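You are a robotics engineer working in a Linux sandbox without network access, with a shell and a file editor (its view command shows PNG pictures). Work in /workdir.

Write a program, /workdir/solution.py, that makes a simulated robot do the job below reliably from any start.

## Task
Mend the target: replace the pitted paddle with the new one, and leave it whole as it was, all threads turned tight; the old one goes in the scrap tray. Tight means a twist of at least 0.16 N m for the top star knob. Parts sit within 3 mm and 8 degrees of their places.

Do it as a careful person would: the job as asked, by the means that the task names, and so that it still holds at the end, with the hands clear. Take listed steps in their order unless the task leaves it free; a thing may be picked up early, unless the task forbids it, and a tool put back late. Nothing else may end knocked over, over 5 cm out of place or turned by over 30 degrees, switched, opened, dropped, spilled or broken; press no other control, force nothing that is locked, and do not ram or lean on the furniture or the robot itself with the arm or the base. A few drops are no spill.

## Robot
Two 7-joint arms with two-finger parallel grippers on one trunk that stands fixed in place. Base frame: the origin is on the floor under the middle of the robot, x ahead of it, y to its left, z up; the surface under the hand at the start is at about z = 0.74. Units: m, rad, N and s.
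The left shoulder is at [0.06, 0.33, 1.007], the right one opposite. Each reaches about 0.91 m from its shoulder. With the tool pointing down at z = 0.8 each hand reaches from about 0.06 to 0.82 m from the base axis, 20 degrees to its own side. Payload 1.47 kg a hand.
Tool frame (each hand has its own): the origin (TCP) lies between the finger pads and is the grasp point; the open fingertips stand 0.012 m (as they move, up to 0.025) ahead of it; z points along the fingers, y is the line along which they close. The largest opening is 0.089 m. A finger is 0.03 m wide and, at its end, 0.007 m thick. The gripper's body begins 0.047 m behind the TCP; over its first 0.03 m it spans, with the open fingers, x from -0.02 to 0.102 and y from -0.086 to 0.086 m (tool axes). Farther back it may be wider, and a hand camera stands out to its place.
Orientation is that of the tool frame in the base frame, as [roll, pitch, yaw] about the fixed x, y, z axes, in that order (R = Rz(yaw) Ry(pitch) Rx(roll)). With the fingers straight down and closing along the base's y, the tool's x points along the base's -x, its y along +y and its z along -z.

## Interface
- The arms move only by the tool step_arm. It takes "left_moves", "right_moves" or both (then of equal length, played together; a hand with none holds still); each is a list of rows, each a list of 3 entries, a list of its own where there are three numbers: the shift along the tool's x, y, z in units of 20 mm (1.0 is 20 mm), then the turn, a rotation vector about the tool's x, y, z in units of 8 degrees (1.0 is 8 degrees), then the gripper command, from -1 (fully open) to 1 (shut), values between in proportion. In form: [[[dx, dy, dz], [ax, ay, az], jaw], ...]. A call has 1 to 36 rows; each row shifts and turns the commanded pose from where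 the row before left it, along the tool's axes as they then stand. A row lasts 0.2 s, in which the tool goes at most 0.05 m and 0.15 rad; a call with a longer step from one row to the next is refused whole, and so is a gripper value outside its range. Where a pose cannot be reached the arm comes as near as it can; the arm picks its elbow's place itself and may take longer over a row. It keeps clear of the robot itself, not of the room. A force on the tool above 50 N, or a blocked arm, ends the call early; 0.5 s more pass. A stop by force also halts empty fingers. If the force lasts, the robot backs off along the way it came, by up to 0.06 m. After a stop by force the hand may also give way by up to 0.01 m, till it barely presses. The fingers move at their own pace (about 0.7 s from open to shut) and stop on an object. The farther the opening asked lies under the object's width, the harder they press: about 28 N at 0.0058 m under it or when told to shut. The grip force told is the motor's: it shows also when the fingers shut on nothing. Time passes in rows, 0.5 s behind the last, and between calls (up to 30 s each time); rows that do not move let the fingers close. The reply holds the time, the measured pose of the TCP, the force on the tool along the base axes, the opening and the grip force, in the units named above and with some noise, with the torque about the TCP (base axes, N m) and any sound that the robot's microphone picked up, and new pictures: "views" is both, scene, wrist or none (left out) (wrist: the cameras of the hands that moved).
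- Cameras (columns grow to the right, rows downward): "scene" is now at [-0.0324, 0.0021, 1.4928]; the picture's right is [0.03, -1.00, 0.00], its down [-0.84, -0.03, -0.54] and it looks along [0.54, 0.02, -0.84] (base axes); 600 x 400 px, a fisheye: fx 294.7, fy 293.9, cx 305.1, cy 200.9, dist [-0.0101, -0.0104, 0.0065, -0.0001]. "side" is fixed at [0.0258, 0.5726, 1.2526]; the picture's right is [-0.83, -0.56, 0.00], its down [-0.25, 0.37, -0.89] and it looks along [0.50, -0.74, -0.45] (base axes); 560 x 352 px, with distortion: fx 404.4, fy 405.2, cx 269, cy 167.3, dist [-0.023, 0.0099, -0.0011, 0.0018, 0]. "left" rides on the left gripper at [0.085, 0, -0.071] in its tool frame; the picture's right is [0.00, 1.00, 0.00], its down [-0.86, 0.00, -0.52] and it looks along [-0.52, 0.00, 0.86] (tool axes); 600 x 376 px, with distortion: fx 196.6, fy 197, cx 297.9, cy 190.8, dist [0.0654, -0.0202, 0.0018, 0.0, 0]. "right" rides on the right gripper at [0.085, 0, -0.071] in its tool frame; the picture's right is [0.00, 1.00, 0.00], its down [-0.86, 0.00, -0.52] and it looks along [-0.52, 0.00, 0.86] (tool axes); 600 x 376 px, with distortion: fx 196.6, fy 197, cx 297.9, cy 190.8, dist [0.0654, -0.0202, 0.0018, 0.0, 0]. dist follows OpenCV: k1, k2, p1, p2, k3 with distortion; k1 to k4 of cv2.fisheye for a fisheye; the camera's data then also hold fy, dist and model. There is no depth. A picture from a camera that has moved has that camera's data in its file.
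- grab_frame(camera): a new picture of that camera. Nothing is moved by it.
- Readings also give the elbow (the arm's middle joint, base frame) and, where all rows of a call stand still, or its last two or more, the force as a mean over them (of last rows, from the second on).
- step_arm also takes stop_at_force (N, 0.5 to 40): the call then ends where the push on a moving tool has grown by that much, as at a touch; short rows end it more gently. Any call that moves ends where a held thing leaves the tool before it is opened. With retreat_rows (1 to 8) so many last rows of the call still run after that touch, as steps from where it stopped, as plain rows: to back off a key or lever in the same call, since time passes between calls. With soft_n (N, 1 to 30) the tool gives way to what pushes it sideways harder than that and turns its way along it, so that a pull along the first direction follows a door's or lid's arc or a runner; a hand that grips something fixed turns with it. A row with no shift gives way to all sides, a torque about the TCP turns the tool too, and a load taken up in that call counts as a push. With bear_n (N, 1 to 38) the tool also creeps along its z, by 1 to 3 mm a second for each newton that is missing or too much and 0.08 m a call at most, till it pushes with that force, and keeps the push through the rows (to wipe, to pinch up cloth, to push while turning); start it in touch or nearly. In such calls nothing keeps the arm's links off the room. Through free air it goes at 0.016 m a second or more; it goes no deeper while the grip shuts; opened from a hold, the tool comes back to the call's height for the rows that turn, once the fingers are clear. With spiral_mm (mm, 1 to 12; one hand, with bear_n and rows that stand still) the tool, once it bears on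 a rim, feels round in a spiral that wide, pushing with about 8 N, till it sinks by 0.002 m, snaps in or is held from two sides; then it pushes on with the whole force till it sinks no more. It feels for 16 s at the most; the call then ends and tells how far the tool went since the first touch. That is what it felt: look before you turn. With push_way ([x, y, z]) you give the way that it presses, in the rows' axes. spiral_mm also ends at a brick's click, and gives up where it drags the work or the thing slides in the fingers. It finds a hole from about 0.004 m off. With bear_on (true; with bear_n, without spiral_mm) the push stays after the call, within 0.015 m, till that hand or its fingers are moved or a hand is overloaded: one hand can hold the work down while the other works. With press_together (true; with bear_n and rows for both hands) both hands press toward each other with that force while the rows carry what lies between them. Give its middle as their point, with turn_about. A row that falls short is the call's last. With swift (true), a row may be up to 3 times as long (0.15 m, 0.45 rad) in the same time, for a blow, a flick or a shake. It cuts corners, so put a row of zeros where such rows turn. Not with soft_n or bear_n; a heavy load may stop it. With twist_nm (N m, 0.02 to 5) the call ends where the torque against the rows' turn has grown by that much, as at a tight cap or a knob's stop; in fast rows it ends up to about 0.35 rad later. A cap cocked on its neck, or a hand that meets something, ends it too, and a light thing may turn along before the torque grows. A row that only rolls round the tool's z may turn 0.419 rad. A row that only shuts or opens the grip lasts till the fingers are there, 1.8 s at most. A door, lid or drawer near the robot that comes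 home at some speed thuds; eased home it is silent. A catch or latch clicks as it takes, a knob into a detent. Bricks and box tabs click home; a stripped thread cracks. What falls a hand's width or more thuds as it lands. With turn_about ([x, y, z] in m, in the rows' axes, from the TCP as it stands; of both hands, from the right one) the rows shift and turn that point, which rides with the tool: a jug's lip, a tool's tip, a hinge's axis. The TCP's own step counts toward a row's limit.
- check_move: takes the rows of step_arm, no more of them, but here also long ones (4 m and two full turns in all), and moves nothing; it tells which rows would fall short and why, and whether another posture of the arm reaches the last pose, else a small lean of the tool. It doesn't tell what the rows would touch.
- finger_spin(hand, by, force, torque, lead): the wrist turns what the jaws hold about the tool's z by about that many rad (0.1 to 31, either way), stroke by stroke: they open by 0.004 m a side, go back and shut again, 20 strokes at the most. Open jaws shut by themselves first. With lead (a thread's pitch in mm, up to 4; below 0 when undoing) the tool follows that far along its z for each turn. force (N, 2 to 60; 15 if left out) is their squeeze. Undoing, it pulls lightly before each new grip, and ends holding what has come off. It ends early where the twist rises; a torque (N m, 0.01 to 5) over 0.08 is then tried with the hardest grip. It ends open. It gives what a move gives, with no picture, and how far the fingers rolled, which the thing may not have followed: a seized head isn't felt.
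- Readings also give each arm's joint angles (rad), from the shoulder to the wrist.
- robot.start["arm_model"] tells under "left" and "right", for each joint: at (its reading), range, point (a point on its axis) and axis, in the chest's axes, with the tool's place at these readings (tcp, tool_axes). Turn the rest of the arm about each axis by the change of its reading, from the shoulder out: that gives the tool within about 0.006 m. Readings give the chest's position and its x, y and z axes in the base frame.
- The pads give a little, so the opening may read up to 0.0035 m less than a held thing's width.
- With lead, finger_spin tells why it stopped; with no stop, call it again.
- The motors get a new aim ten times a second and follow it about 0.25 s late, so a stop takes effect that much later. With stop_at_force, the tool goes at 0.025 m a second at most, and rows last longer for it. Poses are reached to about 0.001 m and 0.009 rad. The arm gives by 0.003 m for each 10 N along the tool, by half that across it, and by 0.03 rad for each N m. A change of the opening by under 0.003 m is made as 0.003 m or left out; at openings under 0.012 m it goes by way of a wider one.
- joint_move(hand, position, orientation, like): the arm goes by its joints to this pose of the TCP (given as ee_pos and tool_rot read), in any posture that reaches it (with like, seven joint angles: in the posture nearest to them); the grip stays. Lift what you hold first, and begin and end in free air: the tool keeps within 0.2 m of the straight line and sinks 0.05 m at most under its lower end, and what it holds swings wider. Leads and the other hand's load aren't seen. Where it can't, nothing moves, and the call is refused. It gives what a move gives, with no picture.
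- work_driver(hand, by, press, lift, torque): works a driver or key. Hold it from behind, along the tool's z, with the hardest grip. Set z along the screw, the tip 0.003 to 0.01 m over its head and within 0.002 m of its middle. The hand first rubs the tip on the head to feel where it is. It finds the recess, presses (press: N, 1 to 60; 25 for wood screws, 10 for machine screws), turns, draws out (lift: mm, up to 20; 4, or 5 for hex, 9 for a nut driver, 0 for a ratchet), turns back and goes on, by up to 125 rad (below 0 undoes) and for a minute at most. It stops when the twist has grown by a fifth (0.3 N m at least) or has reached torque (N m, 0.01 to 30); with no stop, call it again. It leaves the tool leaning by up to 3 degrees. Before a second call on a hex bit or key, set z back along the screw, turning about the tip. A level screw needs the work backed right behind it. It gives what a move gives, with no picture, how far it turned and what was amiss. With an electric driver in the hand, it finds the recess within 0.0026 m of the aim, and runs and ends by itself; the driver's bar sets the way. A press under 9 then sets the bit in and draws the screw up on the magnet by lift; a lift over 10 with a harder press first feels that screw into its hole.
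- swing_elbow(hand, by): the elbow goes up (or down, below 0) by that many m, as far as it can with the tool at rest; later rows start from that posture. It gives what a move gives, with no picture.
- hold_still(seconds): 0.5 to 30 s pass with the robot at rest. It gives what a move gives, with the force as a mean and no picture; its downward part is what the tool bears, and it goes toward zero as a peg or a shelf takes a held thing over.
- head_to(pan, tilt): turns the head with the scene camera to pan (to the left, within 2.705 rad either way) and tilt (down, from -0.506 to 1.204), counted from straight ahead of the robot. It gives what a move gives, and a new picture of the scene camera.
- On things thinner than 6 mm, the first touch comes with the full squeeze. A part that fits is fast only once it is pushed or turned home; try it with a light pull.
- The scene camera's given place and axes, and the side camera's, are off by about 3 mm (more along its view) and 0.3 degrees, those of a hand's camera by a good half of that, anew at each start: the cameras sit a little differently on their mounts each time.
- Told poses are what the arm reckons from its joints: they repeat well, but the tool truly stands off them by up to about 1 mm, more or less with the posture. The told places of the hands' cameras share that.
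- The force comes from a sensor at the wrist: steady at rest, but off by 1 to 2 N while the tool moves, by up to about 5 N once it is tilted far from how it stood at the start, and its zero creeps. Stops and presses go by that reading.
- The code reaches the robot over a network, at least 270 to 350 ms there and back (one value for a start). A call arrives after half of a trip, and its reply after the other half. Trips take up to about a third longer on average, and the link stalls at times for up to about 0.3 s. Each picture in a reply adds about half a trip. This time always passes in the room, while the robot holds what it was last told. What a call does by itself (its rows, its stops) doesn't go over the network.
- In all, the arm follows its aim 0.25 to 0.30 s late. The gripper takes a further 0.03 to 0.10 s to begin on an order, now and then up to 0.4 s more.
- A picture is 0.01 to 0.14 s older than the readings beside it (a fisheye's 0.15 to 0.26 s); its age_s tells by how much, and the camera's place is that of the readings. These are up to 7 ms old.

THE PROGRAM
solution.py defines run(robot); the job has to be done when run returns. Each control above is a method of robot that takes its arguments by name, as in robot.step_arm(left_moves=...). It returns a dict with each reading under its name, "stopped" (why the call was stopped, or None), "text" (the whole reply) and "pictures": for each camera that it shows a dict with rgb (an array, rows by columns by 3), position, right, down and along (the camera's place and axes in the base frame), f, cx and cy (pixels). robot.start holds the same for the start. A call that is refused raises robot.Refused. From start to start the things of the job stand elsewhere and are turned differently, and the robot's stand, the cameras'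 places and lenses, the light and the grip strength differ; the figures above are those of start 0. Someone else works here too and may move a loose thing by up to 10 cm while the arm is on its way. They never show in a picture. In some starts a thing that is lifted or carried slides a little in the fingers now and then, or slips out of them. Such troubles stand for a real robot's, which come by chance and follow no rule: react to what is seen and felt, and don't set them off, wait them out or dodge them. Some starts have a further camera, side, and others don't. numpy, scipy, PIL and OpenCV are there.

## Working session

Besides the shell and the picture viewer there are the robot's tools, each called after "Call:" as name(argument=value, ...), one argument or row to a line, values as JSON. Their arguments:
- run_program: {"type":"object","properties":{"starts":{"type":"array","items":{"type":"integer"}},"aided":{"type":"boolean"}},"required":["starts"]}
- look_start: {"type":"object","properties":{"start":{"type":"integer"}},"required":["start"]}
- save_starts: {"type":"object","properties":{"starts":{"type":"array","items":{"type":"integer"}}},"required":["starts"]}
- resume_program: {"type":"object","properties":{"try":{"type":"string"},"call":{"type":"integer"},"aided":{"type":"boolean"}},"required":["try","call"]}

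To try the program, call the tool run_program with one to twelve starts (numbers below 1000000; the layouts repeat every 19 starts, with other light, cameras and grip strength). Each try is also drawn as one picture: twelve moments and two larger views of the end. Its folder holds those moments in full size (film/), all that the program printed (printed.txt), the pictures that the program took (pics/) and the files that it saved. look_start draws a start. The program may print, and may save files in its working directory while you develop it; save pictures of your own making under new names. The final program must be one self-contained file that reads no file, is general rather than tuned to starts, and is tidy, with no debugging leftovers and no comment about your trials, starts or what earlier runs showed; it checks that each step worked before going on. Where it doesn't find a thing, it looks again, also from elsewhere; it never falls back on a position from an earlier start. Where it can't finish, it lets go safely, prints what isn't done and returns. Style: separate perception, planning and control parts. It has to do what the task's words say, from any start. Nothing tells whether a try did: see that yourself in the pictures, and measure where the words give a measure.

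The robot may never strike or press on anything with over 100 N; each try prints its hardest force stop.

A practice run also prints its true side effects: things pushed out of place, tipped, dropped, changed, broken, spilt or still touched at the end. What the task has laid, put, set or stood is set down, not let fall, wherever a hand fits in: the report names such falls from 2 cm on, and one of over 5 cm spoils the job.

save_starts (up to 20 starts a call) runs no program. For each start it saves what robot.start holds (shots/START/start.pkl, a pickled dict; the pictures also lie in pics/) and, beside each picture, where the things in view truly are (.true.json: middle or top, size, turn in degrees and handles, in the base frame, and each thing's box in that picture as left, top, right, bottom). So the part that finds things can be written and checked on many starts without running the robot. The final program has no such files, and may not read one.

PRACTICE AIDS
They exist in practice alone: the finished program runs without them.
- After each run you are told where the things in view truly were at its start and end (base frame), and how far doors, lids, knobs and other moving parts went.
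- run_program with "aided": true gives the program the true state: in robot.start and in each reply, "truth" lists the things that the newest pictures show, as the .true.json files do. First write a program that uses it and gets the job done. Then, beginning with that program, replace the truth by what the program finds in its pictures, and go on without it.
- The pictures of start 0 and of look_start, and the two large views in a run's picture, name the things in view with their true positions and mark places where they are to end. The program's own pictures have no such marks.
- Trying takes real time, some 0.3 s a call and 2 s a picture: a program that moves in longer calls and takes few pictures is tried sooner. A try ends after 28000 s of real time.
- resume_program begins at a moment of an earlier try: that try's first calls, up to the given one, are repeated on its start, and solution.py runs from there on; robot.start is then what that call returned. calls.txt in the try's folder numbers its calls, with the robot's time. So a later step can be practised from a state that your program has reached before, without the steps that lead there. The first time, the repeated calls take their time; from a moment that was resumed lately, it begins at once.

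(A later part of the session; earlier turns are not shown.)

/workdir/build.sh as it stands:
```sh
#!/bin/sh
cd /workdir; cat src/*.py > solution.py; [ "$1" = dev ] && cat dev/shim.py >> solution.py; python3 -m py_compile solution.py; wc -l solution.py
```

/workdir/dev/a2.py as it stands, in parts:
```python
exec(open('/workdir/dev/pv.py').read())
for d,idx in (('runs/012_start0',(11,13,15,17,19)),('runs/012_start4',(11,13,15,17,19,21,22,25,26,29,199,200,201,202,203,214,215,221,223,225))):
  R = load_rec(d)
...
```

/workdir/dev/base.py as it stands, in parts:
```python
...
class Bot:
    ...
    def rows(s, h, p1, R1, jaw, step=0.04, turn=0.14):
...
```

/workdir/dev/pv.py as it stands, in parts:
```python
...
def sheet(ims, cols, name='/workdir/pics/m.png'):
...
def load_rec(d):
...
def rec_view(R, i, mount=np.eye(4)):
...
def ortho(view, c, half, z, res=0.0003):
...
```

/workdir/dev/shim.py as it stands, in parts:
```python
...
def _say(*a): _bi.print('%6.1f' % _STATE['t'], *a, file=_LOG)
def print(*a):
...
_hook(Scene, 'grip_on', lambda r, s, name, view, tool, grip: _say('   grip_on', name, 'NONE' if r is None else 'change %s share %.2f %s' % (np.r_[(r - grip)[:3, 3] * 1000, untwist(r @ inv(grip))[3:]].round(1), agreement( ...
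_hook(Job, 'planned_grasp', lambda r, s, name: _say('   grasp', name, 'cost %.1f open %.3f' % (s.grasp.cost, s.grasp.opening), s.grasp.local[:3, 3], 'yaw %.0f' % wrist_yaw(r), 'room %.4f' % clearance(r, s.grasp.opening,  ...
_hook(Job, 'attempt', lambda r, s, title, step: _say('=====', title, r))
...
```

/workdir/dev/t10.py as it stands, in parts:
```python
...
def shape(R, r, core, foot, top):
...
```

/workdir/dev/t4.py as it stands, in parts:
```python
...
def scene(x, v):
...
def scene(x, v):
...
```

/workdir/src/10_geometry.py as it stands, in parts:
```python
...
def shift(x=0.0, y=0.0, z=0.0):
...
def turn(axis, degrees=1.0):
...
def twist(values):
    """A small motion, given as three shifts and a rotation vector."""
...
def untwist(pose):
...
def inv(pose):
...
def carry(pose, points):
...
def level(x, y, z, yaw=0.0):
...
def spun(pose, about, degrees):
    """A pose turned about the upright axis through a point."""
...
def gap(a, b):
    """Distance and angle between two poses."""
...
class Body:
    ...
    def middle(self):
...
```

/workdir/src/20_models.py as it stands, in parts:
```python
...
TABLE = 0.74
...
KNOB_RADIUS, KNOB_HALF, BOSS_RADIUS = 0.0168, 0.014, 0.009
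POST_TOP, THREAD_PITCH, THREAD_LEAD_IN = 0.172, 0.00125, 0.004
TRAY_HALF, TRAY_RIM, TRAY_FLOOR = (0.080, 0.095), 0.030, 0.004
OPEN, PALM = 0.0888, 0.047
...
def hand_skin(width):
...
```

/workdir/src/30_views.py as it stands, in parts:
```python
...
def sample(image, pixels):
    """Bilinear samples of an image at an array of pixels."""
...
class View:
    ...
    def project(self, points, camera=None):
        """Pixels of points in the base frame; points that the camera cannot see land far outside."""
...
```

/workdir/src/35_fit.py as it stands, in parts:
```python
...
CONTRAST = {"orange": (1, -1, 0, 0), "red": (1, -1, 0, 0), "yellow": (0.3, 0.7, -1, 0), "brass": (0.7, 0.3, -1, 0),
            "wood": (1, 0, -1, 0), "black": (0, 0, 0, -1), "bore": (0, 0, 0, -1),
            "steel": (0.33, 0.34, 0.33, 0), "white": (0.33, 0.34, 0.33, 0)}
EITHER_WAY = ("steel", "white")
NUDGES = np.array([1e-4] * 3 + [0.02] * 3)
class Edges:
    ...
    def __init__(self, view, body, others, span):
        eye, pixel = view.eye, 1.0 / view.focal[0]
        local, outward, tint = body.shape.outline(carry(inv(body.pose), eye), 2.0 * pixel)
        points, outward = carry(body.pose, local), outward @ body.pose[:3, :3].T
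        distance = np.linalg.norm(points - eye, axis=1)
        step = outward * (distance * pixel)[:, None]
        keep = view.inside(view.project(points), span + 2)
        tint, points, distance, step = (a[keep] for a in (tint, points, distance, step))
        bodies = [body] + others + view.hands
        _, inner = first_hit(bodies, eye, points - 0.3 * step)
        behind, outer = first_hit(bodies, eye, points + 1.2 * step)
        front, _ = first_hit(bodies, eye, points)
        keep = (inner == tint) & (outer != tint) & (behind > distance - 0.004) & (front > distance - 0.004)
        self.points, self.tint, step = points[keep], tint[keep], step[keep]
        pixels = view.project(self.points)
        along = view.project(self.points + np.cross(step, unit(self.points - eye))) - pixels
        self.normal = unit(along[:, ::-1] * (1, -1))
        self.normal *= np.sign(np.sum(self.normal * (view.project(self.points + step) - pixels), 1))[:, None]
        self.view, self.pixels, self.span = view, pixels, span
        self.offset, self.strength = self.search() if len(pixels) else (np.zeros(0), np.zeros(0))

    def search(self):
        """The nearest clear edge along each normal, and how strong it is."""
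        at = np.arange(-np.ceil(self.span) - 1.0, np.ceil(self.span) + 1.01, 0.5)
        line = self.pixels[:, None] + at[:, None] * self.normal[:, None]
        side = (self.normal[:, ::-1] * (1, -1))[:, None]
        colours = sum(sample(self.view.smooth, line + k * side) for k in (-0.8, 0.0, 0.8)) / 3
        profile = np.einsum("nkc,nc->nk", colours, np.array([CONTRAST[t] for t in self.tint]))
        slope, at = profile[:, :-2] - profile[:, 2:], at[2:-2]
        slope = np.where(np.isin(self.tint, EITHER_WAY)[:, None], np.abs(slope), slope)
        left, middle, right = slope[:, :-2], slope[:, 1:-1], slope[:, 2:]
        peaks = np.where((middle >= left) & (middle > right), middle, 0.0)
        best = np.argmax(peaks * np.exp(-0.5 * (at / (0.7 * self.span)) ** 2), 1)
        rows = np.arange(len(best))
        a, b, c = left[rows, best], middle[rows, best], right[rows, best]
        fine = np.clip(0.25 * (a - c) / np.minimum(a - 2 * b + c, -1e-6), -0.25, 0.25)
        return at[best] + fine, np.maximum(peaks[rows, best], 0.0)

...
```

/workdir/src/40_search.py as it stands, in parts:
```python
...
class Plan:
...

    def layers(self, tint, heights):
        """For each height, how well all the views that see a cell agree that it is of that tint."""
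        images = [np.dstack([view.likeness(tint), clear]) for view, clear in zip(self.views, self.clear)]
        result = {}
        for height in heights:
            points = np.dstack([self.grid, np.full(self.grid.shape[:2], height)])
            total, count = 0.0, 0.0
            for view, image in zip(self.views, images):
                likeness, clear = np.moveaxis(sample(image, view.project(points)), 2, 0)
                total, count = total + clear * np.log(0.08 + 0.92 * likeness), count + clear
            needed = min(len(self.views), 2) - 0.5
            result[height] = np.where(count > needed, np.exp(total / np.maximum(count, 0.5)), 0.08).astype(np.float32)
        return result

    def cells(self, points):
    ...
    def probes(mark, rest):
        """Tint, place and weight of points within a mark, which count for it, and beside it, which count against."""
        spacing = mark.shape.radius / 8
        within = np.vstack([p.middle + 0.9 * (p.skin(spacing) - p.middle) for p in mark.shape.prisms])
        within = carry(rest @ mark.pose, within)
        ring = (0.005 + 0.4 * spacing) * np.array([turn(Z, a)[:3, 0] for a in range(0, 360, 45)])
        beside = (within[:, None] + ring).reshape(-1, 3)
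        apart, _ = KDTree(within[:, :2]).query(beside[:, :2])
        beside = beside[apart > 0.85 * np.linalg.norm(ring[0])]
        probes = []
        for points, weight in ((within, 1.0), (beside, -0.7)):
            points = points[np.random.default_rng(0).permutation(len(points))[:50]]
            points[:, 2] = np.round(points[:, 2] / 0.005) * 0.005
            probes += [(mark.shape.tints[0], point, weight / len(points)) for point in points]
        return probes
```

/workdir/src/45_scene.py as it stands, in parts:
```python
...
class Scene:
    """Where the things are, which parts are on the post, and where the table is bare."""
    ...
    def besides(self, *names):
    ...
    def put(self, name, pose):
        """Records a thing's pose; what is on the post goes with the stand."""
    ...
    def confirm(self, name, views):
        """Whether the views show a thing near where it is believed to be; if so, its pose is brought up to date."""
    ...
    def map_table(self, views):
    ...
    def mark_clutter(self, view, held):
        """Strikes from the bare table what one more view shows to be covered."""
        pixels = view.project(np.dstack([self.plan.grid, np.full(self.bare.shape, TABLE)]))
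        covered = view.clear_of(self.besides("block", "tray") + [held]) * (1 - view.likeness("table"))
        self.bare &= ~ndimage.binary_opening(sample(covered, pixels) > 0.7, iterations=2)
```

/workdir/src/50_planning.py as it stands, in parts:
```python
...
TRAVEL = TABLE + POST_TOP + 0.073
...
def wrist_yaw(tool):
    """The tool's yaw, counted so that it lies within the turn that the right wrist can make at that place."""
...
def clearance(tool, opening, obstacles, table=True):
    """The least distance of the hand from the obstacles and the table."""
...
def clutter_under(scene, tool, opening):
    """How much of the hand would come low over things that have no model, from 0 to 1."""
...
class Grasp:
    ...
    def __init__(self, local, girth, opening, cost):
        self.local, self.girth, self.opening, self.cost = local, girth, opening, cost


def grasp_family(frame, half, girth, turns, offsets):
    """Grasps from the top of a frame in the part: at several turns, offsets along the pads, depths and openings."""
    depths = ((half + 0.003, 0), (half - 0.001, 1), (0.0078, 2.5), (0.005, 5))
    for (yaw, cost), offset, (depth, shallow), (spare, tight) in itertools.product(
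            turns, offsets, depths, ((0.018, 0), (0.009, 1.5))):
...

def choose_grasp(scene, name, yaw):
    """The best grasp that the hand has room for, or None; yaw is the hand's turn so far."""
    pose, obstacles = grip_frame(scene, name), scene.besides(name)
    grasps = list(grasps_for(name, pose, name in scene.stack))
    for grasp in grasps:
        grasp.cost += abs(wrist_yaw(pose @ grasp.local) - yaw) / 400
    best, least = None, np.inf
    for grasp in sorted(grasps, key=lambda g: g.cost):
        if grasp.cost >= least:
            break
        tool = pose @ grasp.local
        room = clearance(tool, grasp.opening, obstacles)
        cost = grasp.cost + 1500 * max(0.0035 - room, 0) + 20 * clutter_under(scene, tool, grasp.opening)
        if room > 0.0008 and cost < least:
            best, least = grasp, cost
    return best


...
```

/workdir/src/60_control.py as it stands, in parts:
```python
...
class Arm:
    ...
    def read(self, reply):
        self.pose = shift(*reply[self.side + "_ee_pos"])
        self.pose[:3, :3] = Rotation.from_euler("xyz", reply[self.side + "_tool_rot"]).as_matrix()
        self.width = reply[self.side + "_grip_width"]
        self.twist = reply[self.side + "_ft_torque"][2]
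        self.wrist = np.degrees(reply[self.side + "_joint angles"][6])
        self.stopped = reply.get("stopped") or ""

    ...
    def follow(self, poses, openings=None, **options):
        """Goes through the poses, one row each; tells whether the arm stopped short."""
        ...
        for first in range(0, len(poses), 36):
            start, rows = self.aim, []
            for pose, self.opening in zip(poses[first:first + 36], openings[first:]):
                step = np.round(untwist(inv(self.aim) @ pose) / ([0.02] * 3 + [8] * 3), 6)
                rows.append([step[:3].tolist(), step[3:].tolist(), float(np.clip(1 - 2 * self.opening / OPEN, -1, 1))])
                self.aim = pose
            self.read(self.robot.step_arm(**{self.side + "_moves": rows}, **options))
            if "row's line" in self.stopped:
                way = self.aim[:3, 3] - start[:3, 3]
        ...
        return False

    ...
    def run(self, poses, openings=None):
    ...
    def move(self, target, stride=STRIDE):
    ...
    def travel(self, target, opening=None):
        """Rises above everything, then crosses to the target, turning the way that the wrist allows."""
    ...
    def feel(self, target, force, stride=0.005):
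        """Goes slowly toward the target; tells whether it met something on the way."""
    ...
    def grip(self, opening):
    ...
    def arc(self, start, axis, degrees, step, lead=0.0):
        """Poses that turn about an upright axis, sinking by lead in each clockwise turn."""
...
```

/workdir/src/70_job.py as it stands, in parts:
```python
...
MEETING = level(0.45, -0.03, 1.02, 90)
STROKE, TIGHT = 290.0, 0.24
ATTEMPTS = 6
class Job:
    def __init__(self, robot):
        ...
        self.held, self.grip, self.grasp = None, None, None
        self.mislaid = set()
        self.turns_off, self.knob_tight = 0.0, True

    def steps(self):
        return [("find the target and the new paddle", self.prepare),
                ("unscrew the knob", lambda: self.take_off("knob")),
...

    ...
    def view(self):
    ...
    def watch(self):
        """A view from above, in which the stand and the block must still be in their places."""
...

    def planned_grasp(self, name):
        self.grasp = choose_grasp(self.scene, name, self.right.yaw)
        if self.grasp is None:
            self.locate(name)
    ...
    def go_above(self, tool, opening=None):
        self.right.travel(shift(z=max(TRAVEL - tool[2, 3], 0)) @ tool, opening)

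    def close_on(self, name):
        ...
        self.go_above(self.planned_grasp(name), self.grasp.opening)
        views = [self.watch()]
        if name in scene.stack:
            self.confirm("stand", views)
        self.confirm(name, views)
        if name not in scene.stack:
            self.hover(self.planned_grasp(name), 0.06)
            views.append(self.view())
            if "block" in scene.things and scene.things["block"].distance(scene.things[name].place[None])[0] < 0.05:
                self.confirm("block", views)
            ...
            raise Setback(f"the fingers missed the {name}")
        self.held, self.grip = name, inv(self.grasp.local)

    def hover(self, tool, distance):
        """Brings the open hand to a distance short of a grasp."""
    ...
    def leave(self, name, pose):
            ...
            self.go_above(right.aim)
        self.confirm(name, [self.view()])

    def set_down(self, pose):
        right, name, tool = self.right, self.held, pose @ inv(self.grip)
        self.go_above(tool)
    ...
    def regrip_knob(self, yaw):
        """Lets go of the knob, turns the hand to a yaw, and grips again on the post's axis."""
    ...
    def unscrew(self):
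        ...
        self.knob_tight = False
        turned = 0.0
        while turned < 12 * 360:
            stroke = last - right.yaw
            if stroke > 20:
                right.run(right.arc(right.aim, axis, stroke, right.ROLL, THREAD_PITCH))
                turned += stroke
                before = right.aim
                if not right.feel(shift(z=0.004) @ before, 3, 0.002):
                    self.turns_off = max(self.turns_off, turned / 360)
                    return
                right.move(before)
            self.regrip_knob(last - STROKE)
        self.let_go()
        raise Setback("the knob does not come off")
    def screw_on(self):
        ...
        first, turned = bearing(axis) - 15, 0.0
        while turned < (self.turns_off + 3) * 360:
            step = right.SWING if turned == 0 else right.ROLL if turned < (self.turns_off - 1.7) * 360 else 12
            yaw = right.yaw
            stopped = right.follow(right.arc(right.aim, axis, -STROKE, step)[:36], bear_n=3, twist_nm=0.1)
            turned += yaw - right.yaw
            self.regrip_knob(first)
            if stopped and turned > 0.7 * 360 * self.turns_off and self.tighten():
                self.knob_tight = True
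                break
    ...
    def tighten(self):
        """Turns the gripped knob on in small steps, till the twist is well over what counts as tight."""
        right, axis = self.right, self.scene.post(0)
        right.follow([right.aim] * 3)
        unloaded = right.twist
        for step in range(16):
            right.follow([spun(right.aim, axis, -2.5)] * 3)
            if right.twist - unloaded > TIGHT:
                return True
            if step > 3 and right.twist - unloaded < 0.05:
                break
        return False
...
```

```bash
cd /workdir; cp -r src src_v1; python3 - <<'EOF'
import re
def sub(f, a, b, n=1):
    s = open(f).read(); assert s.count(a) >= 1, (f, a); open(f, 'w').write(s.replace(a, b) if n == 0 else s.replace(a, b, n))
# contrast
sub('src/35_fit.py', '''EITHER_WAY =''', '''AGAINST = {("orange", "red"): (0, 1, -1, 0)}
EITHER_WAY =''')
sub('src/35_fit.py', '''        self.points, self.tint, step = points[keep], tint[keep], step[keep]
''', '''        self.points, self.tint, step = points[keep], tint[keep], step[keep]
        self.mix = np.array([AGAINST.get(pair, CONTRAST[pair[0]]) for pair in zip(self.tint, outer[keep])])
''')
sub('src/35_fit.py', 'np.array([CONTRAST[t] for t in self.tint]))', 'self.mix)')
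# clutter
sub('src/40_search.py', '''    def layers(self, tint, heights):''', '''    def at(self, height):
        return np.dstack([self.grid, np.full(self.grid.shape[:2], height)])

    def layers(self, tint, heights):''')
sub('src/40_search.py', '''            points = np.dstack([self.grid, np.full(self.grid.shape[:2], height)])
            total''', '''            points = self.at(height)
            total''')
sub('src/40_search.py', '''        return probes
''', '''        return probes


class Clutter(Plan):
    """The low things without a model that stand round a place: where no view shows the table behind."""

    HEIGHT = 0.02

    def __init__(self, views, known, middle):
        super().__init__(views, known, [(value - 0.1, value + 0.1) for value in middle[:2]], 0.001)
        images = [np.dstack([view.likeness("table") * clear, clear]) for view, clear in zip(views, self.clear)]
        covered = True
        for share in (0.1, 0.75):
            points = self.at(TABLE + share * self.HEIGHT)
            seen = np.max([sample(image, view.project(points)) for view, image in zip(views, images)], 0)
            covered &= (seen[..., 0] < 0.3) & (seen[..., 1] > 0.5)
        covered = np.pad(ndimage.binary_opening(covered, iterations=3)[1:-1, 1:-1], 1)
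        self.room = (ndimage.distance_transform_edt(~covered) - ndimage.distance_transform_edt(covered)) * self.cell
        if not covered.any():
            self.room[:] = 0.1

    def distance(self, points):
        return np.maximum(self.room[self.cells(points)], points[:, 2] - TABLE - self.HEIGHT)
''')
sub('src/45_scene.py', 'view.project(np.dstack([self.plan.grid, np.full(self.bare.shape, TABLE)]))', 'view.project(self.plan.at(TABLE))')
sub('src/50_planning.py', '''def choose_grasp(scene, name, yaw):
    """The best grasp that the hand has room for, or None; yaw is the hand's turn so far."""''', '''def choose_grasp(scene, name, yaw, clutter, failed):
    """The best grasp that the hand has room for, unlike those that failed, or None; yaw is the hand's turn so far."""''')
sub('src/50_planning.py', '''        grasp.cost += abs(wrist_yaw(pose @ grasp.local) - yaw) / 400
''', '''        grasp.cost += abs(wrist_yaw(pose @ grasp.local) - yaw) / 400 + sum(6 * grasp.likeness(other) for other in failed)
''')
sub('src/50_planning.py', '''        cost = grasp.cost + 1500 * max(0.0035 - room, 0) + 20 * clutter_under(scene, tool, grasp.opening)
''', '''        cost = grasp.cost + 1500 * max(0.0035 - room, 0) + 20 * clutter_under(scene, tool, grasp.opening)
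        if clutter:
            cost += 1500 * max(0.0035 - clearance(tool, grasp.opening, [clutter], table=False), 0)
''')
sub('src/50_planning.py', '''        self.local, self.girth, self.opening, self.cost = local, girth, opening, cost
''', '''        self.local, self.girth, self.opening, self.cost = local, girth, opening, cost

    def likeness(self, other):
        """From 0 to 1, how nearly the fingers come down in the same places."""
        distance, angle = gap(self.local, other.local)
        return np.exp(-(distance + abs(self.opening - other.opening) / 2) / 0.004 - min(angle, 180 - angle) / 15)
''')
# control
sub('src/60_control.py', '''            start, rows = self.aim, []
            for pose, self.opening in zip(poses[first:first + 36], openings[first:]):
                step = np.round(untwist(inv(self.aim) @ pose) / ([0.02] * 3 + [8] * 3), 6)
                rows.append([step[:3].tolist(), step[3:].tolist(), float(np.clip(1 - 2 * self.opening / OPEN, -1, 1))])
                self.aim = pose
            self.read(self.robot.step_arm(**{self.side + "_moves": rows}, **options))
''', '''            start, path, rows = self.aim, poses[first:first + 36], []
            for before, pose, opening in zip([start] + path, path, openings[first:]):
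                step = np.round(untwist(inv(before) @ pose) / ([0.02] * 3 + [8] * 3), 6)
                rows.append([step[:3].tolist(), step[3:].tolist(), float(np.clip(1 - 2 * opening / OPEN, -1, 1))])
            self.read(self.robot.step_arm(**{self.side + "_moves": rows}, **options))
            self.aim, self.opening = pose, opening
''')
sub('src/60_control.py', 'self.twist = reply', 'self.torque = reply')
# job
sub('src/70_job.py', '''        self.mislaid = set()
''', '''        self.mislaid, self.failed_grasps = set(), []
''')
sub('src/70_job.py', '''    def planned_grasp(self, name):
        self.grasp = choose_grasp(self.scene, name, self.right.yaw)
''', '''    def planned_grasp(self, name, clutter=None):
        self.grasp = choose_grasp(self.scene, name, self.right.yaw, clutter, self.failed_grasps)
''')
sub('src/70_job.py', '''        views = [self.watch()]
        if name in scene.stack:''', '''        views, clutter = [self.watch()], None
        if name in scene.stack:''')
sub('src/70_job.py', '''            self.confirm(name, views)
        tool = self.planned_grasp(name)
''', '''            self.confirm(name, views)
            clutter = Clutter(views, scene.besides(), scene.things[name].place)
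        tool = self.planned_grasp(name, clutter)
        self.failed_grasps.append(self.grasp)
''')
sub('src/70_job.py', '''        self.held, self.grip = name, inv(self.grasp.local)

    def hover''', '''        self.held, self.grip, self.failed_grasps = name, inv(self.grasp.local), []

    def hover''')
sub('src/70_job.py', '''        self.confirm(name, [self.view()])

    def set_down''', '''        self.confirm(name, [self.view()])
        self.go_above(right.aim)

    def set_down''')
sub('src/70_job.py', '''        self.right.travel(shift(z=max(TRAVEL - tool[2, 3], 0)) @ tool, opening)
''', '''        target = shift(z=max(TRAVEL - tool[2, 3], 0)) @ tool
        if opening not in (None, self.right.opening) or not np.allclose(target, self.right.aim, atol=1e-4):
            self.right.travel(target, opening)
''')
sub('src/70_job.py', '''                right.run(right.arc(right.aim, axis, stroke, right.ROLL, THREAD_PITCH))
                turned += stroke
                before = right.aim
                if not right.feel(shift(z=0.004) @ before, 3, 0.002):
                    self.turns_off = max(self.turns_off, turned / 360)
                    return
                right.move(before)
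            self.regrip_knob(last - STROKE)
''', '''                right.run(right.arc(right.aim, axis, stroke, BRISK, THREAD_PITCH))
                turned += stroke
            if engaged - turned < 360:
                before = right.aim
                if not right.feel(shift(z=0.003) @ before, 3, 0.001):
                    return
                right.move(before)
            self.regrip_knob(last - STROKE)
''')
sub('src/70_job.py', '''        turned = 0.0
        while turned < 12 * 360:''', '''        engaged, turned = THREAD_TURNS * 360, 0.0
        while turned < 2 * engaged:''')
sub('src/70_job.py', 'STROKE, TIGHT = 290.0, 0.24', 'STROKE, BRISK, GENTLE, TIGHT = 280.0, 12.0, 6.0, 0.255')
sub('src/70_job.py', 'self.turns_off, self.knob_tight = 0.0, True', 'self.knob_tight = True')
sub('src/20_models.py', 'POST_TOP, THREAD_PITCH, THREAD_LEAD_IN = 0.172, 0.00125, 0.004', 'POST_TOP, THREAD_PITCH, THREAD_LEAD_IN, THREAD_TURNS = 0.172, 0.00125, 0.004, 6.4')
sub('src/70_job.py', '''        while turned < (self.turns_off + 3) * 360:
            step = right.SWING if turned == 0 else right.ROLL if turned < (self.turns_off - 1.7) * 360 else 12
            yaw = right.yaw
            stopped = right.follow(right.arc(right.aim, axis, -STROKE, step)[:36], bear_n=3, twist_nm=0.1)
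            turned += yaw - right.yaw
            self.regrip_knob(first)
            if stopped and turned > 0.7 * 360 * self.turns_off and self.tighten():
''', '''        while turned < (THREAD_TURNS + 3) * 360:
            step = BRISK if 0 < turned < (THREAD_TURNS - 1.2) * 360 else GENTLE
            yaw = right.yaw
            stopped = right.follow(right.arc(right.aim, axis, -STROKE, step)[:36], bear_n=3, twist_nm=0.1)
            turned += yaw - right.yaw
            self.regrip_knob(first)
            if stopped and turned > 0.7 * 360 * THREAD_TURNS and self.tighten():
''')
sub('src/70_job.py', '''        right.follow([right.aim] * 3)
        unloaded = right.twist
        for step in range(16):
            right.follow([spun(right.aim, axis, -2.5)] * 3)
            if right.twist - unloaded > TIGHT:
                return True
            if step > 3 and right.twist - unloaded < 0.05:
''', '''        right.follow([right.aim] * 8, [self.grasp.girth + 0.012] * 8)
        unloaded = right.torque
        right.grip(0.0)
        for step in range(20):
            right.follow([spun(right.aim, axis, -2.0)] * 4)
            if right.torque - unloaded > TIGHT:
                return True
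            if step > 5 and right.torque - unloaded < 0.05:
''')
sub('dev/shim.py', "lambda r, s, name: _say('   grasp', name,", "lambda r, s, name, cl=None: _say('   grasp', name, 'clutter %.4f' % clearance(r, s.grasp.opening, [cl], False) if cl else '',")
EOF
cat > dev/a1.py <<'EOF'
exec(open('/workdir/dev/pv.py').read())
R = load_rec('runs/012_start0')
M = twist(np.array([0.4071e-3,0.2992e-3,1.607e-3,-0.2314,0.1567,0.0813]))
V=[rec_view(R,i,M) for i in (120,122)]
S=Scene(); S.put('stand', level(0.548,-0.086,0.74,-107)); S.put('block', level(0.442,-0.272,0.74,-96.6)); S.put('new paddle', level(0.4375,-0.365,0.75,167.6)@turn(Y,3)@turn(X,90))
print(S.confirm('new paddle',V)); S.map_table(V)
t=time.time(); C=Clutter(V,S.besides(),S.things['new paddle'].place); print(time.time()-t)
g=choose_grasp(S,'new paddle',-12,C,[]); print(g.local[:3,3],g.opening,g.cost,time.time()-t)
im,f=ortho(V[0],(0.4375,-0.365),0.1,0.758)
for p in C.at(0.758)[(C.room<0)&(C.room>-0.0015)]: cv2.circle(im,f(p),1,(0,255,255),-1)
P = carry(S.pose('new paddle')@g.local, hand_skin(round(g.opening,3))); P = P[P[:,2]<0.76]
for p in P: cv2.circle(im, f(p), 1, (255,0,255), -1)
sheet([im],1)
EOF
python3 dev/a1.py
```

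```text
True
0.2850475311279297
[-0.008 -0.022  0.   ] 0.034999999999999996 3.901582423749599 0.5287497043609619
(667, 667, 3)
```

View /workdir/pics/m.png

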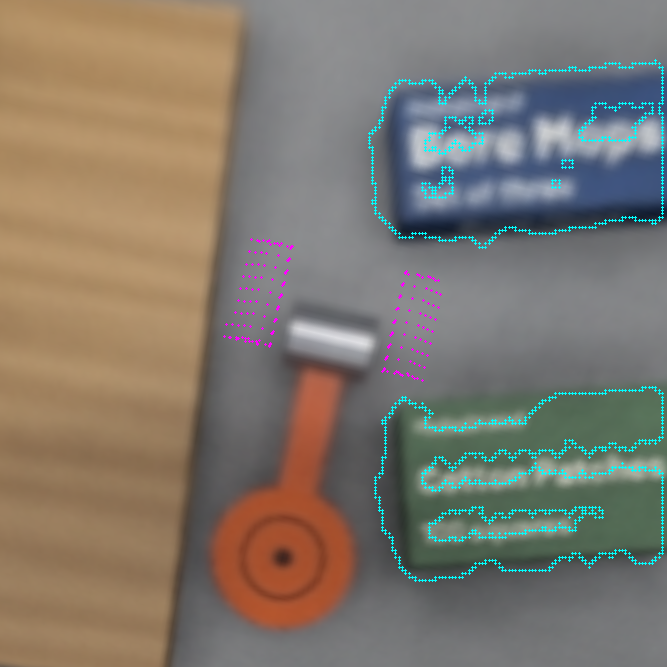

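```bash
cd /workdir; cat > dev/ed.py <<'EOF'
def sub(f, a, b, n=1):
    f = {'g':'src/10_geometry.py','m':'src/20_models.py','v':'src/30_views.py','f':'src/35_fit.py','s':'src/40_search.py','sc':'src/45_scene.py','p':'src/50_planning.py','c':'src/60_control.py','j':'src/70_job.py'}.get(f, f)
    s = open('/workdir/' + f).read(); assert s.count(a) >= 1, (f, a); assert n == 0 or s.count(a) == 1, ('many', f, a)
    open('/workdir/' + f, 'w').write(s.replace(a, b))
EOF
python3 - <<'EOF'
exec(open('dev/ed.py').read())
sub('s', '''        covered = np.pad(ndimage.binary_opening(covered, iterations=3)[1:-1, 1:-1], 1)
''', '''        covered = ndimage.binary_opening(covered, iterations=3)
        covered = ndimage.binary_fill_holes(ndimage.binary_closing(covered, np.ones((9, 9))))
''')
sub('p', 'max(0.0035 - clearance(tool, grasp.opening, [clutter]', 'max(0.002 - clearance(tool, grasp.opening, [clutter]')
EOF
python3 dev/a1.py; ./build.sh dev
```

```text
True
0.3146669864654541
[-0.004 -0.022  0.   ] 0.034999999999999996 2.701582423749599 0.5016071796417236
(667, 667, 3)
1672 solution.py
```

Call:
run_program(
  starts=[0,1,6,14,16,3],
  aided=true,
)

```text
start 0: the program crashed; ended at 120 s after 41 calls; force stops 0; side effects: tree knob is still touched; picture: runs/013_start0/film.png
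truly, at the start (base frame, m): target stand middle [0.546, -0.087, 0.826], turned -110.0 degrees; white paddle middle [0.532, -0.125, 0.789], turned -110.0 degrees; brass sleeve middle [0.546, -0.087, 0.813], turned -110.0 degrees; new paddle middle [0.398, -0.357, 0.746], turned 168.0 degrees; brass sleeve middle [0.546, -0.086, 0.861], turned -110.0 degrees; yellow paddle middle [0.532, -0.125, 0.884], turned -110.0 degrees; top star knob middle [0.546, -0.087, 0.914], turned -110.0 degrees; pitted paddle middle [0.56, -0.049, 0.837], turned 70.0 degrees; scrap tray top [0.485, 0.14, 0.744], turned -90.0 degrees; scrap tray middle [0.485, 0.14, 0.755], turned -90.0 degrees; wooden peg block middle [0.442, -0.272, 0.765], turned -97.0 degrees
truly, at the end (base frame, m): target stand middle [0.537, -0.016, 0.874], turned -118.0 degrees; white paddle middle [0.518, -0.051, 0.837], turned -118.0 degrees; brass sleeve middle [0.537, -0.015, 0.861], turned -118.0 degrees; new paddle middle [0.398, -0.357, 0.746], turned 168.0 degrees; brass sleeve middle [0.537, -0.015, 0.909], turned -118.0 degrees; yellow paddle middle [0.518, -0.051, 0.932], turned -118.0 degrees; top star knob middle [0.536, -0.016, 0.969], turned -21.0 degrees; pitted paddle middle [0.556, 0.02, 0.885], turned 62.0 degrees; scrap tray top [0.485, 0.14, 0.744], turned -90.0 degrees; scrap tray middle [0.485, 0.14, 0.755], turned -90.0 degrees; target leaflet middle [0.77, -0.142, 0.873], turned -90.0 degrees; wooden peg block middle [0.442, -0.272, 0.765], turned -97.0 degrees
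truly, parts that move: mailer left inner wall turns from 90 (shut) to 0 (open) degrees: 0 at the start, 0 to 0 on the way, 0 at the end; mailer left wall top turns from 90 (shut) to 0 (open) degrees: 0 at the start, 0 to 0 on the way, 0 at the end; mailer left front ear turns from 90 (shut) to 0 (open) degrees: -0 at the start, -0 to -0 on the way, -0 at the end; mailer left outer wall turns from 90 (shut) to 0 (open) degrees: -0 at the start, -0 to -0 on the way, -0 at the end
109 Trying to unscrew the knob: the right arm did not get where it was sent
Traceback (most recent call last):
  File "solution.py", line 1672, in run
    _main(_Rec(robot)); _say('END cpu %.0f' % (_tm.process_time() - t0))
    ~~~~~^^^^^^^^^^^^^
  File "solution.py", line 1619, in run
    undone = Job(robot).do()
  File "solution.py", line 1158, in do
    while steps and self.attempt(*steps[0]):
                    ~~~~~~~~~~~~^^^^^^^^^^^
  File "solution.py", line 1662, in wrapped
    r = f(*a, **k); after(r, *a); return r
  File "solution.py", line 1167, in attempt
    step()
    ~~~~^^
  File "solution.py", line 1145, in <lambda>
    ("unscrew the knob", lambda: self.take_off("knob")),
                                 ~~~~~~~~~~~~~^^^^^^^^
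  File "solution.py", line 1410, in take_off
    self.park()
    ~~~~~~~~~^^
  File "solution.py", line 1396, in park
    view = self.watch()
  File "solution.py", line 1249, in watch
    self.find_again(name)
    ~~~~~~~~~~~~~~~^^^^^^
  File "solution.py", line 1241, in find_again
    self.locate(name)
    ~~~~~~~~~~~^^^^^^
  File "solution.py", line 1230, in locate
    if name in scene.things and self.look_near(name, scene.things[name].middle, turned, on_post):
                                ~~~~~~~~~~~~~~^^^^^^^^^^^^^^^^^^^^^^^^^^^^^^^^^^^^^^^^^^^^^^^^^^
  File "solution.py", line 1221, in look_near
    return self.scene.choose(name, [*also, *self.scene.candidates(name, views, area)], views)
                                            ~~~~~~~~~~~~~~~~~~~~~^^^^^^^^^^^^^^^^^^^
  File "solution.py", line 762, in candidates
    marks += [Body(KINDS[part].mark, self.seats[part]) for part in riders if KINDS[part].mark.tints[0] in HUES]
                                     ~~~~~~~~~~^^^^^^
KeyError: 'pitted paddle'

start 1: the program ran to its end; ended at 396 s after 151 calls; force stops 0; side effects: none; picture: runs/013_start1/film.png
truly, at the start (base frame, m): target stand middle [0.392, -0.056, 0.826], turned -19.0 degrees; white paddle middle [0.43, -0.069, 0.789], turned -19.0 degrees; brass sleeve middle [0.392, -0.056, 0.813], turned -19.0 degrees; new paddle middle [0.284, -0.213, 0.756], turned -28.0 degrees; brass sleeve middle [0.392, -0.056, 0.861], turned -19.0 degrees; yellow paddle middle [0.43, -0.069, 0.884], turned -19.0 degrees; top star knob middle [0.392, -0.056, 0.914], turned -19.0 degrees; pitted paddle middle [0.354, -0.043, 0.837], turned 161.0 degrees; scrap tray top [0.385, 0.19, 0.744], turned -90.0 degrees; wooden peg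 block middle [0.383, -0.225, 0.765], turned -94.0 degrees; scrap tray middle [0.385, 0.19, 0.755], turned -90.0 degrees; patch pack middle [0.295, -0.38, 0.749], turned -86.0 degrees; mop box middle [0.395, -0.38, 0.748], turned -86.0 degrees
truly, at the end (base frame, m): target stand middle [0.394, -0.055, 0.826], turned -18.0 degrees; white paddle middle [0.432, -0.066, 0.788], turned -16.0 degrees; brass sleeve middle [0.394, -0.055, 0.813], turned -16.0 degrees; new paddle middle [0.284, -0.213, 0.756], turned -28.0 degrees; brass sleeve middle [0.531, -0.108, 0.751], turned -37.0 degrees; yellow paddle middle [0.509, 0.049, 0.759], turned 1.0 degrees; top star knob middle [0.264, 0.035, 0.754], turned -82.0 degrees; pitted paddle middle [0.244, -0.013, 0.759], turned 121.0 degrees; scrap tray top [0.385, 0.19, 0.744], turned -90.0 degrees; mailer left inner wall middle [0.33, -0.508, 0.741], turned to 0.0 degrees (shut 90.0, open 0.0); patch pack middle [0.295, -0.38, 0.749], turned -86.0 degrees; mop box middle [0.395, -0.38, 0.748], turned -86.0 degrees; mailer left wall top middle [0.33, -0.54, 0.741], turned to 0.0 degrees (shut 90.0, open 0.0); mailer left outer wall middle [0.33, -0.572, 0.741], turned to -0.0 degrees (shut 90.0, open 0.0); mailer left back ear middle [0.414, -0.58, 0.741], turned to 0.0 degrees (shut 90.0, open 0.0); mailer left front ear middle [0.246, -0.58, 0.741], turned to -0.0 degrees (shut 90.0, open 0.0)
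truly, parts that move: mailer left inner wall turns from 90 (shut) to 0 (open) degrees: 0 at the start, 0 to 0 on the way, 0 at the end; mailer left wall top turns from 90 (shut) to 0 (open) degrees: 0 at the start, 0 to 0 on the way, 0 at the end; mailer left outer wall turns from 90 (shut) to 0 (open) degrees: -0 at the start, -0 to -0 on the way, -0 at the end; mailer left back ear turns from 90 (shut) to 0 (open) degrees: 0 at the start, 0 to 0 on the way, 0 at the end; mailer left front ear turns from 90 (shut) to 0 (open) degrees: -0 at the start, -0 to -0 on the way, -0 at the end
114 Trying to unscrew the knob: the right arm did not get where it was sent
118 Trying to unscrew the knob: the part slipped out of the fingers
206 Trying to unscrew the knob: the right arm did not get where it was sent
310 Trying to put the pitted paddle in the scrap tray: the right arm did not get where it was sent
323 Trying to put the pitted paddle in the scrap tray: the right arm did not get where it was sent
336 Trying to put the pitted paddle in the scrap tray: the right arm did not get where it was sent
349 Trying to put the pitted paddle in the scrap tray: the right arm did not get where it was sent
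362 Trying to put the pitted paddle in the scrap tray: the right arm did not get where it was sent
376 Trying to put the pitted paddle in the scrap tray: the right arm did not get where it was sent
396 Not done: put the pitted paddle in the scrap tray; put on the new paddle; put back the sleeve; put back the yellow paddle; screw the knob on tight; check the target

start 6: the program crashed; ended at 129 s after 42 calls; force stops 0; side effects: tree knob is still touched; picture: runs/013_start6/film.png
truly, at the start (base frame, m): target stand middle [0.474, -0.197, 0.826], turned -100.0 degrees; white paddle middle [0.467, -0.237, 0.789], turned -100.0 degrees; brass sleeve middle [0.474, -0.197, 0.813], turned -100.0 degrees; new paddle middle [0.437, -0.456, 0.746], turned -12.0 degrees; brass sleeve middle [0.474, -0.197, 0.861], turned -100.0 degrees; yellow paddle middle [0.467, -0.237, 0.884], turned -100.0 degrees; top star knob middle [0.474, -0.197, 0.914], turned -100.0 degrees; pitted paddle middle [0.482, -0.157, 0.837], turned 80.0 degrees; scrap tray top [0.435, 0.04, 0.744], turned -90.0 degrees; wooden peg block middle [0.504, -0.391, 0.765], turned -101.0 degrees; scrap tray middle [0.435, 0.04, 0.755], turned -90.0 degrees; patch pack middle [0.345, -0.53, 0.749], turned -86.0 degrees
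truly, at the end (base frame, m): target stand middle [0.479, -0.128, 0.875], turned 175.0 degrees; white paddle middle [0.439, -0.124, 0.838], turned 175.0 degrees; brass sleeve middle [0.479, -0.128, 0.862], turned 175.0 degrees; new paddle middle [0.437, -0.456, 0.746], turned -12.0 degrees; brass sleeve middle [0.479, -0.128, 0.91], turned 175.0 degrees; yellow paddle middle [0.438, -0.124, 0.933], turned 175.0 degrees; top star knob middle [0.478, -0.128, 0.97], turned -96.0 degrees; pitted paddle middle [0.519, -0.132, 0.886], turned -5.0 degrees; scrap tray top [0.435, 0.04, 0.744], turned -90.0 degrees; scrap tray middle [0.435, 0.04, 0.755], turned -90.0 degrees; target leaflet middle [0.793, -0.105, 0.873], turned -98.0 degrees; wooden peg block middle [0.504, -0.391, 0.765], turned -101.0 degrees
truly, parts that move: mailer left inner wall turns from 90 (shut) to 0 (open) degrees: 0 at the start, 0 to 0 on the way, 0 at the end; mailer left wall top turns from 90 (shut) to 0 (open) degrees: 0 at the start, 0 to 0 on the way, 0 at the end; mailer left outer wall turns from 90 (shut) to 0 (open) degrees: -0 at the start, -0 to -0 on the way, -0 at the end
113 Trying to unscrew the knob: the right arm did not get where it was sent
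Traceback (most recent call last):
  File "solution.py", line 1672, in run
    _main(_Rec(robot)); _say('END cpu %.0f' % (_tm.process_time() - t0))
    ~~~~~^^^^^^^^^^^^^
  File "solution.py", line 1619, in run
    undone = Job(robot).do()
  File "solution.py", line 1158, in do
    while steps and self.attempt(*steps[0]):
                    ~~~~~~~~~~~~^^^^^^^^^^^
  File "solution.py", line 1662, in wrapped
    r = f(*a, **k); after(r, *a); return r
  File "solution.py", line 1167, in attempt
    step()
    ~~~~^^
  File "solution.py", line 1145, in <lambda>
    ("unscrew the knob", lambda: self.take_off("knob")),
                                 ~~~~~~~~~~~~~^^^^^^^^
  File "solution.py", line 1410, in take_off
    self.park()
    ~~~~~~~~~^^
  File "solution.py", line 1396, in park
    view = self.watch()
  File "solution.py", line 1249, in watch
    self.find_again(name)
    ~~~~~~~~~~~~~~~^^^^^^
  File "solution.py", line 1241, in find_again
    self.locate(name)
    ~~~~~~~~~~~^^^^^^
  File "solution.py", line 1230, in locate
    if name in scene.things and self.look_near(name, scene.things[name].middle, turned, on_post):
                                ~~~~~~~~~~~~~~^^^^^^^^^^^^^^^^^^^^^^^^^^^^^^^^^^^^^^^^^^^^^^^^^^
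  File "solution.py", line 1221, in look_near
    return self.scene.choose(name, [*also, *self.scene.candidates(name, views, area)], views)
                                            ~~~~~~~~~~~~~~~~~~~~~^^^^^^^^^^^^^^^^^^^
  File "solution.py", line 762, in candidates
    marks += [Body(KINDS[part].mark, self.seats[part]) for part in riders if KINDS[part].mark.tints[0] in HUES]
                                     ~~~~~~~~~~^^^^^^
KeyError: 'pitted paddle'

start 14: the program crashed; ended at 136 s after 42 calls; force stops 0; side effects: tree knob is still touched; picture: runs/013_start14/film.png
truly, at the start (base frame, m): target stand middle [0.475, -0.221, 0.826], turned -96.0 degrees; white paddle middle [0.47, -0.261, 0.789], turned -96.0 degrees; brass sleeve middle [0.475, -0.221, 0.813], turned -96.0 degrees; new paddle middle [0.315, -0.508, 0.746], turned -159.0 degrees; brass sleeve middle [0.475, -0.221, 0.861], turned -96.0 degrees; yellow paddle middle [0.47, -0.261, 0.884], turned -96.0 degrees; top star knob middle [0.475, -0.221, 0.914], turned -96.0 degrees; pitted paddle middle [0.479, -0.181, 0.837], turned 84.0 degrees; scrap tray top [0.385, -0.01, 0.744], turned -90.0 degrees; wooden peg block middle [0.398, -0.424, 0.765], turned -92.0 degrees; mop box middle [0.395, -0.58, 0.748], turned -86.0 degrees; patch pack middle [0.295, -0.584, 0.749], turned -86.0 degrees; scrap tray middle [0.385, -0.01, 0.755], turned -90.0 degrees; mailer left inner wall middle [0.33, -0.708, 0.741], turned to 0.0 degrees (shut 90.0, open 0.0)
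truly, at the end (base frame, m): target stand middle [0.477, -0.151, 0.875], turned -180.0 degrees; white paddle middle [0.437, -0.151, 0.838], turned -180.0 degrees; brass sleeve middle [0.477, -0.151, 0.862], turned -180.0 degrees; new paddle middle [0.315, -0.508, 0.746], turned -159.0 degrees; brass sleeve middle [0.478, -0.151, 0.91], turned 180.0 degrees; yellow paddle middle [0.437, -0.151, 0.933], turned 180.0 degrees; top star knob middle [0.477, -0.151, 0.97], turned -82.0 degrees; pitted paddle middle [0.518, -0.151, 0.886], turned 0.0 degrees; scrap tray top [0.385, -0.01, 0.744], turned -90.0 degrees; scrap tray middle [0.385, -0.01, 0.755], turned -90.0 degrees; target leaflet middle [0.753, -0.224, 0.873], turned -85.0 degrees; wooden peg block middle [0.398, -0.424, 0.765], turned -92.0 degrees
truly, parts that move: mailer left inner wall turns from 90 (shut) to 0 (open) degrees: 0 at the start, 0 to 0 on the way, 0 at the end
121 Trying to unscrew the knob: the right arm did not get where it was sent
Traceback (most recent call last):
  File "solution.py", line 1672, in run
    _main(_Rec(robot)); _say('END cpu %.0f' % (_tm.process_time() - t0))
    ~~~~~^^^^^^^^^^^^^
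  File "solution.py", line 1619, in run
    undone = Job(robot).do()
  File "solution.py", line 1158, in do
    while steps and self.attempt(*steps[0]):
                    ~~~~~~~~~~~~^^^^^^^^^^^
  File "solution.py", line 1662, in wrapped
    r = f(*a, **k); after(r, *a); return r
  File "solution.py", line 1167, in attempt
    step()
    ~~~~^^
  File "solution.py", line 1145, in <lambda>
    ("unscrew the knob", lambda: self.take_off("knob")),
                                 ~~~~~~~~~~~~~^^^^^^^^
  File "solution.py", line 1410, in take_off
    self.park()
    ~~~~~~~~~^^
  File "solution.py", line 1396, in park
    view = self.watch()
  File "solution.py", line 1249, in watch
    self.find_again(name)
    ~~~~~~~~~~~~~~~^^^^^^
  File "solution.py", line 1241, in find_again
    self.locate(name)
    ~~~~~~~~~~~^^^^^^
  File "solution.py", line 1230, in locate
    if name in scene.things and self.look_near(name, scene.things[name].middle, turned, on_post):
                                ~~~~~~~~~~~~~~^^^^^^^^^^^^^^^^^^^^^^^^^^^^^^^^^^^^^^^^^^^^^^^^^^
  File "solution.py", line 1221, in look_near
    return self.scene.choose(name, [*also, *self.scene.candidates(name, views, area)], views)
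                                            ~~~~~~~~~~~~~~~~~~~~~^^^^^^^^^^^^^^^^^^^
  File "solution.py", line 762, in candidates
    marks += [Body(KINDS[part].mark, self.seats[part]) for part in riders if KINDS[part].mark.tints[0] in HUES]
                                     ~~~~~~~~~~^^^^^^
KeyError: 'pitted paddle'

start 16: the program crashed; ended at 183 s after 61 calls; force stops 0; side effects: none; picture: runs/013_start16/film.png
truly, at the start (base frame, m): target stand middle [0.559, -0.15, 0.826], turned -98.0 degrees; white paddle middle [0.554, -0.19, 0.789], turned -98.0 degrees; brass sleeve middle [0.559, -0.15, 0.813], turned -98.0 degrees; new paddle middle [0.405, -0.349, 0.755], turned 104.0 degrees; brass sleeve middle [0.559, -0.149, 0.861], turned -98.0 degrees; yellow paddle middle [0.554, -0.19, 0.884], turned -98.0 degrees; top star knob middle [0.559, -0.15, 0.914], turned -98.0 degrees; pitted paddle middle [0.565, -0.11, 0.836], turned 82.0 degrees; scrap tray top [0.435, 0.09, 0.744], turned -90.0 degrees; scrap tray middle [0.435, 0.09, 0.755], turned -90.0 degrees; wooden peg block middle [0.399, -0.32, 0.765], turned -84.0 degrees
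truly, at the end (base frame, m): target stand middle [0.573, -0.15, 0.826], turned 56.0 degrees; white paddle middle [0.597, -0.118, 0.789], turned 54.0 degrees; brass sleeve middle [0.573, -0.15, 0.813], turned 54.0 degrees; new paddle middle [0.405, -0.349, 0.755], turned 104.0 degrees; brass sleeve middle [0.572, -0.151, 0.861], turned 54.0 degrees; yellow paddle middle [0.596, -0.118, 0.884], turned 53.0 degrees; top star knob middle [0.447, -0.153, 0.754], turned 80.0 degrees; pitted paddle middle [0.549, -0.183, 0.836], turned -126.0 degrees; scrap tray top [0.435, 0.09, 0.744], turned -90.0 degrees; target leaflet middle [0.78, -0.084, 0.873], turned -88.0 degrees; scrap tray middle [0.435, 0.09, 0.755], turned -90.0 degrees; wooden peg block middle [0.399, -0.32, 0.765], turned -84.0 degrees
truly, parts that move: mailer left inner wall turns from 90 (shut) to 0 (open) degrees: 0 at the start, 0 to 0 on the way, 0 at the end; mailer left wall top turns from 90 (shut) to 0 (open) degrees: 0 at the start, 0 to 0 on the way, 0 at the end; mailer left outer wall turns from 90 (shut) to 0 (open) degrees: -0 at the start, -0 to -0 on the way, -0 at the end; mailer left front ear turns from 90 (shut) to 0 (open) degrees: -0 at the start, -0 to -0 on the way, -0 at the end
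161 Trying to unscrew the knob: the knob was not where it had been
Traceback (most recent call last):
  File "solution.py", line 1672, in run
    _main(_Rec(robot)); _say('END cpu %.0f' % (_tm.process_time() - t0))
    ~~~~~^^^^^^^^^^^^^
  File "solution.py", line 1619, in run
    undone = Job(robot).do()
  File "solution.py", line 1158, in do
    while steps and self.attempt(*steps[0]):
                    ~~~~~~~~~~~~^^^^^^^^^^^
  File "solution.py", line 1662, in wrapped
    r = f(*a, **k); after(r, *a); return r
  File "solution.py", line 1167, in attempt
    step()
    ~~~~^^
  File "solution.py", line 1146, in <lambda>
    ("take off the yellow paddle", lambda: self.take_off("yellow paddle")),
                                           ~~~~~~~~~~~~~^^^^^^^^^^^^^^^^^
  File "solution.py", line 1409, in take_off
    self.pick(name)
    ~~~~~~~~~^^^^^^
  File "solution.py", line 1357, in pick
    self.close_on(name)
    ~~~~~~~~~~~~~^^^^^^
  File "solution.py", line 1304, in close_on
    views, clutter = [self.watch()], None
                      ~~~~~~~~~~^^
  File "solution.py", line 1249, in watch
    self.find_again(name)
    ~~~~~~~~~~~~~~~^^^^^^
  File "solution.py", line 1241, in find_again
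    self.locate(name)
    ~~~~~~~~~~~^^^^^^
  File "solution.py", line 1230, in locate
    if name in scene.things and self.look_near(name, scene.things[name].middle, turned, on_post):
                                ~~~~~~~~~~~~~~^^^^^^^^^^^^^^^^^^^^^^^^^^^^^^^^^^^^^^^^^^^^^^^^^^
  File "solution.py", line 1221, in look_near
    return self.scene.choose(name, [*also, *self.scene.candidates(name, views, area)], views)
                                            ~~~~~~~~~~~~~~~~~~~~~^^^^^^^^^^^^^^^^^^^
  File "solution.py", line 762, in candidates
    marks += [Body(KINDS[part].mark, self.seats[part]) for part in riders if KINDS[part].mark.tints[0] in HUES]
                                     ~~~~~~~~~~^^^^^^
KeyError: 'pitted paddle'

start 3: the program ran to its end; ended at 393 s after 229 calls; force stops 0; side effects: none; picture: runs/013_start3/film.png
truly, at the start (base frame, m): target stand middle [0.478, -0.062, 0.826], turned -51.0 degrees; white paddle middle [0.503, -0.094, 0.789], turned -51.0 degrees; brass sleeve middle [0.478, -0.062, 0.813], turned -51.0 degrees; new paddle middle [0.257, -0.282, 0.773], turned -141.0 degrees; brass sleeve middle [0.478, -0.062, 0.861], turned -51.0 degrees; yellow paddle middle [0.503, -0.094, 0.884], turned -51.0 degrees; top star knob middle [0.478, -0.062, 0.914], turned -51.0 degrees; pitted paddle middle [0.453, -0.03, 0.836], turned 129.0 degrees; scrap tray top [0.385, 0.14, 0.744], turned -90.0 degrees; scrap tray middle [0.385, 0.14, 0.755], turned -90.0 degrees; wooden peg block middle [0.34, -0.273, 0.765], turned -101.0 degrees
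truly, at the end (base frame, m): target stand middle [0.478, -0.062, 0.826], turned -51.0 degrees; white paddle middle [0.503, -0.094, 0.789], turned -51.0 degrees; brass sleeve middle [0.478, -0.062, 0.813], turned -51.0 degrees; new paddle middle [0.257, -0.282, 0.773], turned -141.0 degrees; brass sleeve middle [0.478, -0.062, 0.861], turned -51.0 degrees; yellow paddle middle [0.503, -0.094, 0.884], turned -51.0 degrees; top star knob middle [0.478, -0.062, 0.914], turned -51.0 degrees; pitted paddle middle [0.453, -0.03, 0.836], turned 129.0 degrees; scrap tray top [0.385, 0.14, 0.744], turned -90.0 degrees; patch pack middle [0.295, -0.43, 0.749], turned -86.0 degrees; mop box middle [0.395, -0.43, 0.748], turned -86.0 degrees; mailer left inner wall middle [0.33, -0.558, 0.741], turned to 0.0 degrees (shut 90.0, open 0.0); mailer left wall top middle [0.33, -0.59, 0.741], turned to 0.0 degrees (shut 90.0, open 0.0); mailer left outer wall middle [0.33, -0.622, 0.741], turned to -0.0 degrees (shut 90.0, open 0.0); wooden peg block middle [0.34, -0.273, 0.765], turned -101.0 degrees; mailer left back ear middle [0.414, -0.63, 0.741], turned to 0.0 degrees (shut 90.0, open 0.0)
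truly, parts that move: mailer left inner wall turns from 90 (shut) to 0 (open) degrees: 0 at the start, 0 to 0 on the way, 0 at the end; mailer left wall top turns from 90 (shut) to 0 (open) degrees: 0 at the start, 0 to 0 on the way, 0 at the end; mailer left outer wall turns from 90 (shut) to 0 (open) degrees: -0 at the start, -0 to -0 on the way, -0 at the end; mailer left front ear turns from 90 (shut) to 0 (open) degrees: -0 at the start, -0 to -0 on the way, -0 at the end; mailer left back ear turns from 90 (shut) to 0 (open) degrees: 0 at the start, 0 to 0 on the way, 0 at the end
62 Trying to find the target and the new paddle: the new paddle is not to be found
125 Trying to find the target and the new paddle: the new paddle is not to be found
192 Trying to find the target and the new paddle: the new paddle is not to be found
259 Trying to find the target and the new paddle: the new paddle is not to be found
322 Trying to find the target and the new paddle: the new paddle is not to be found
387 Trying to find the target and the new paddle: the new paddle is not to be found
393 Not done: find the target and the new paddle; unscrew the knob; take off the yellow paddle; take off the sleeve; put the pitted paddle in the scrap tray; put on the new paddle; put back the sleeve; put back the yellow paddle; screw the knob on tight; check the target
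```

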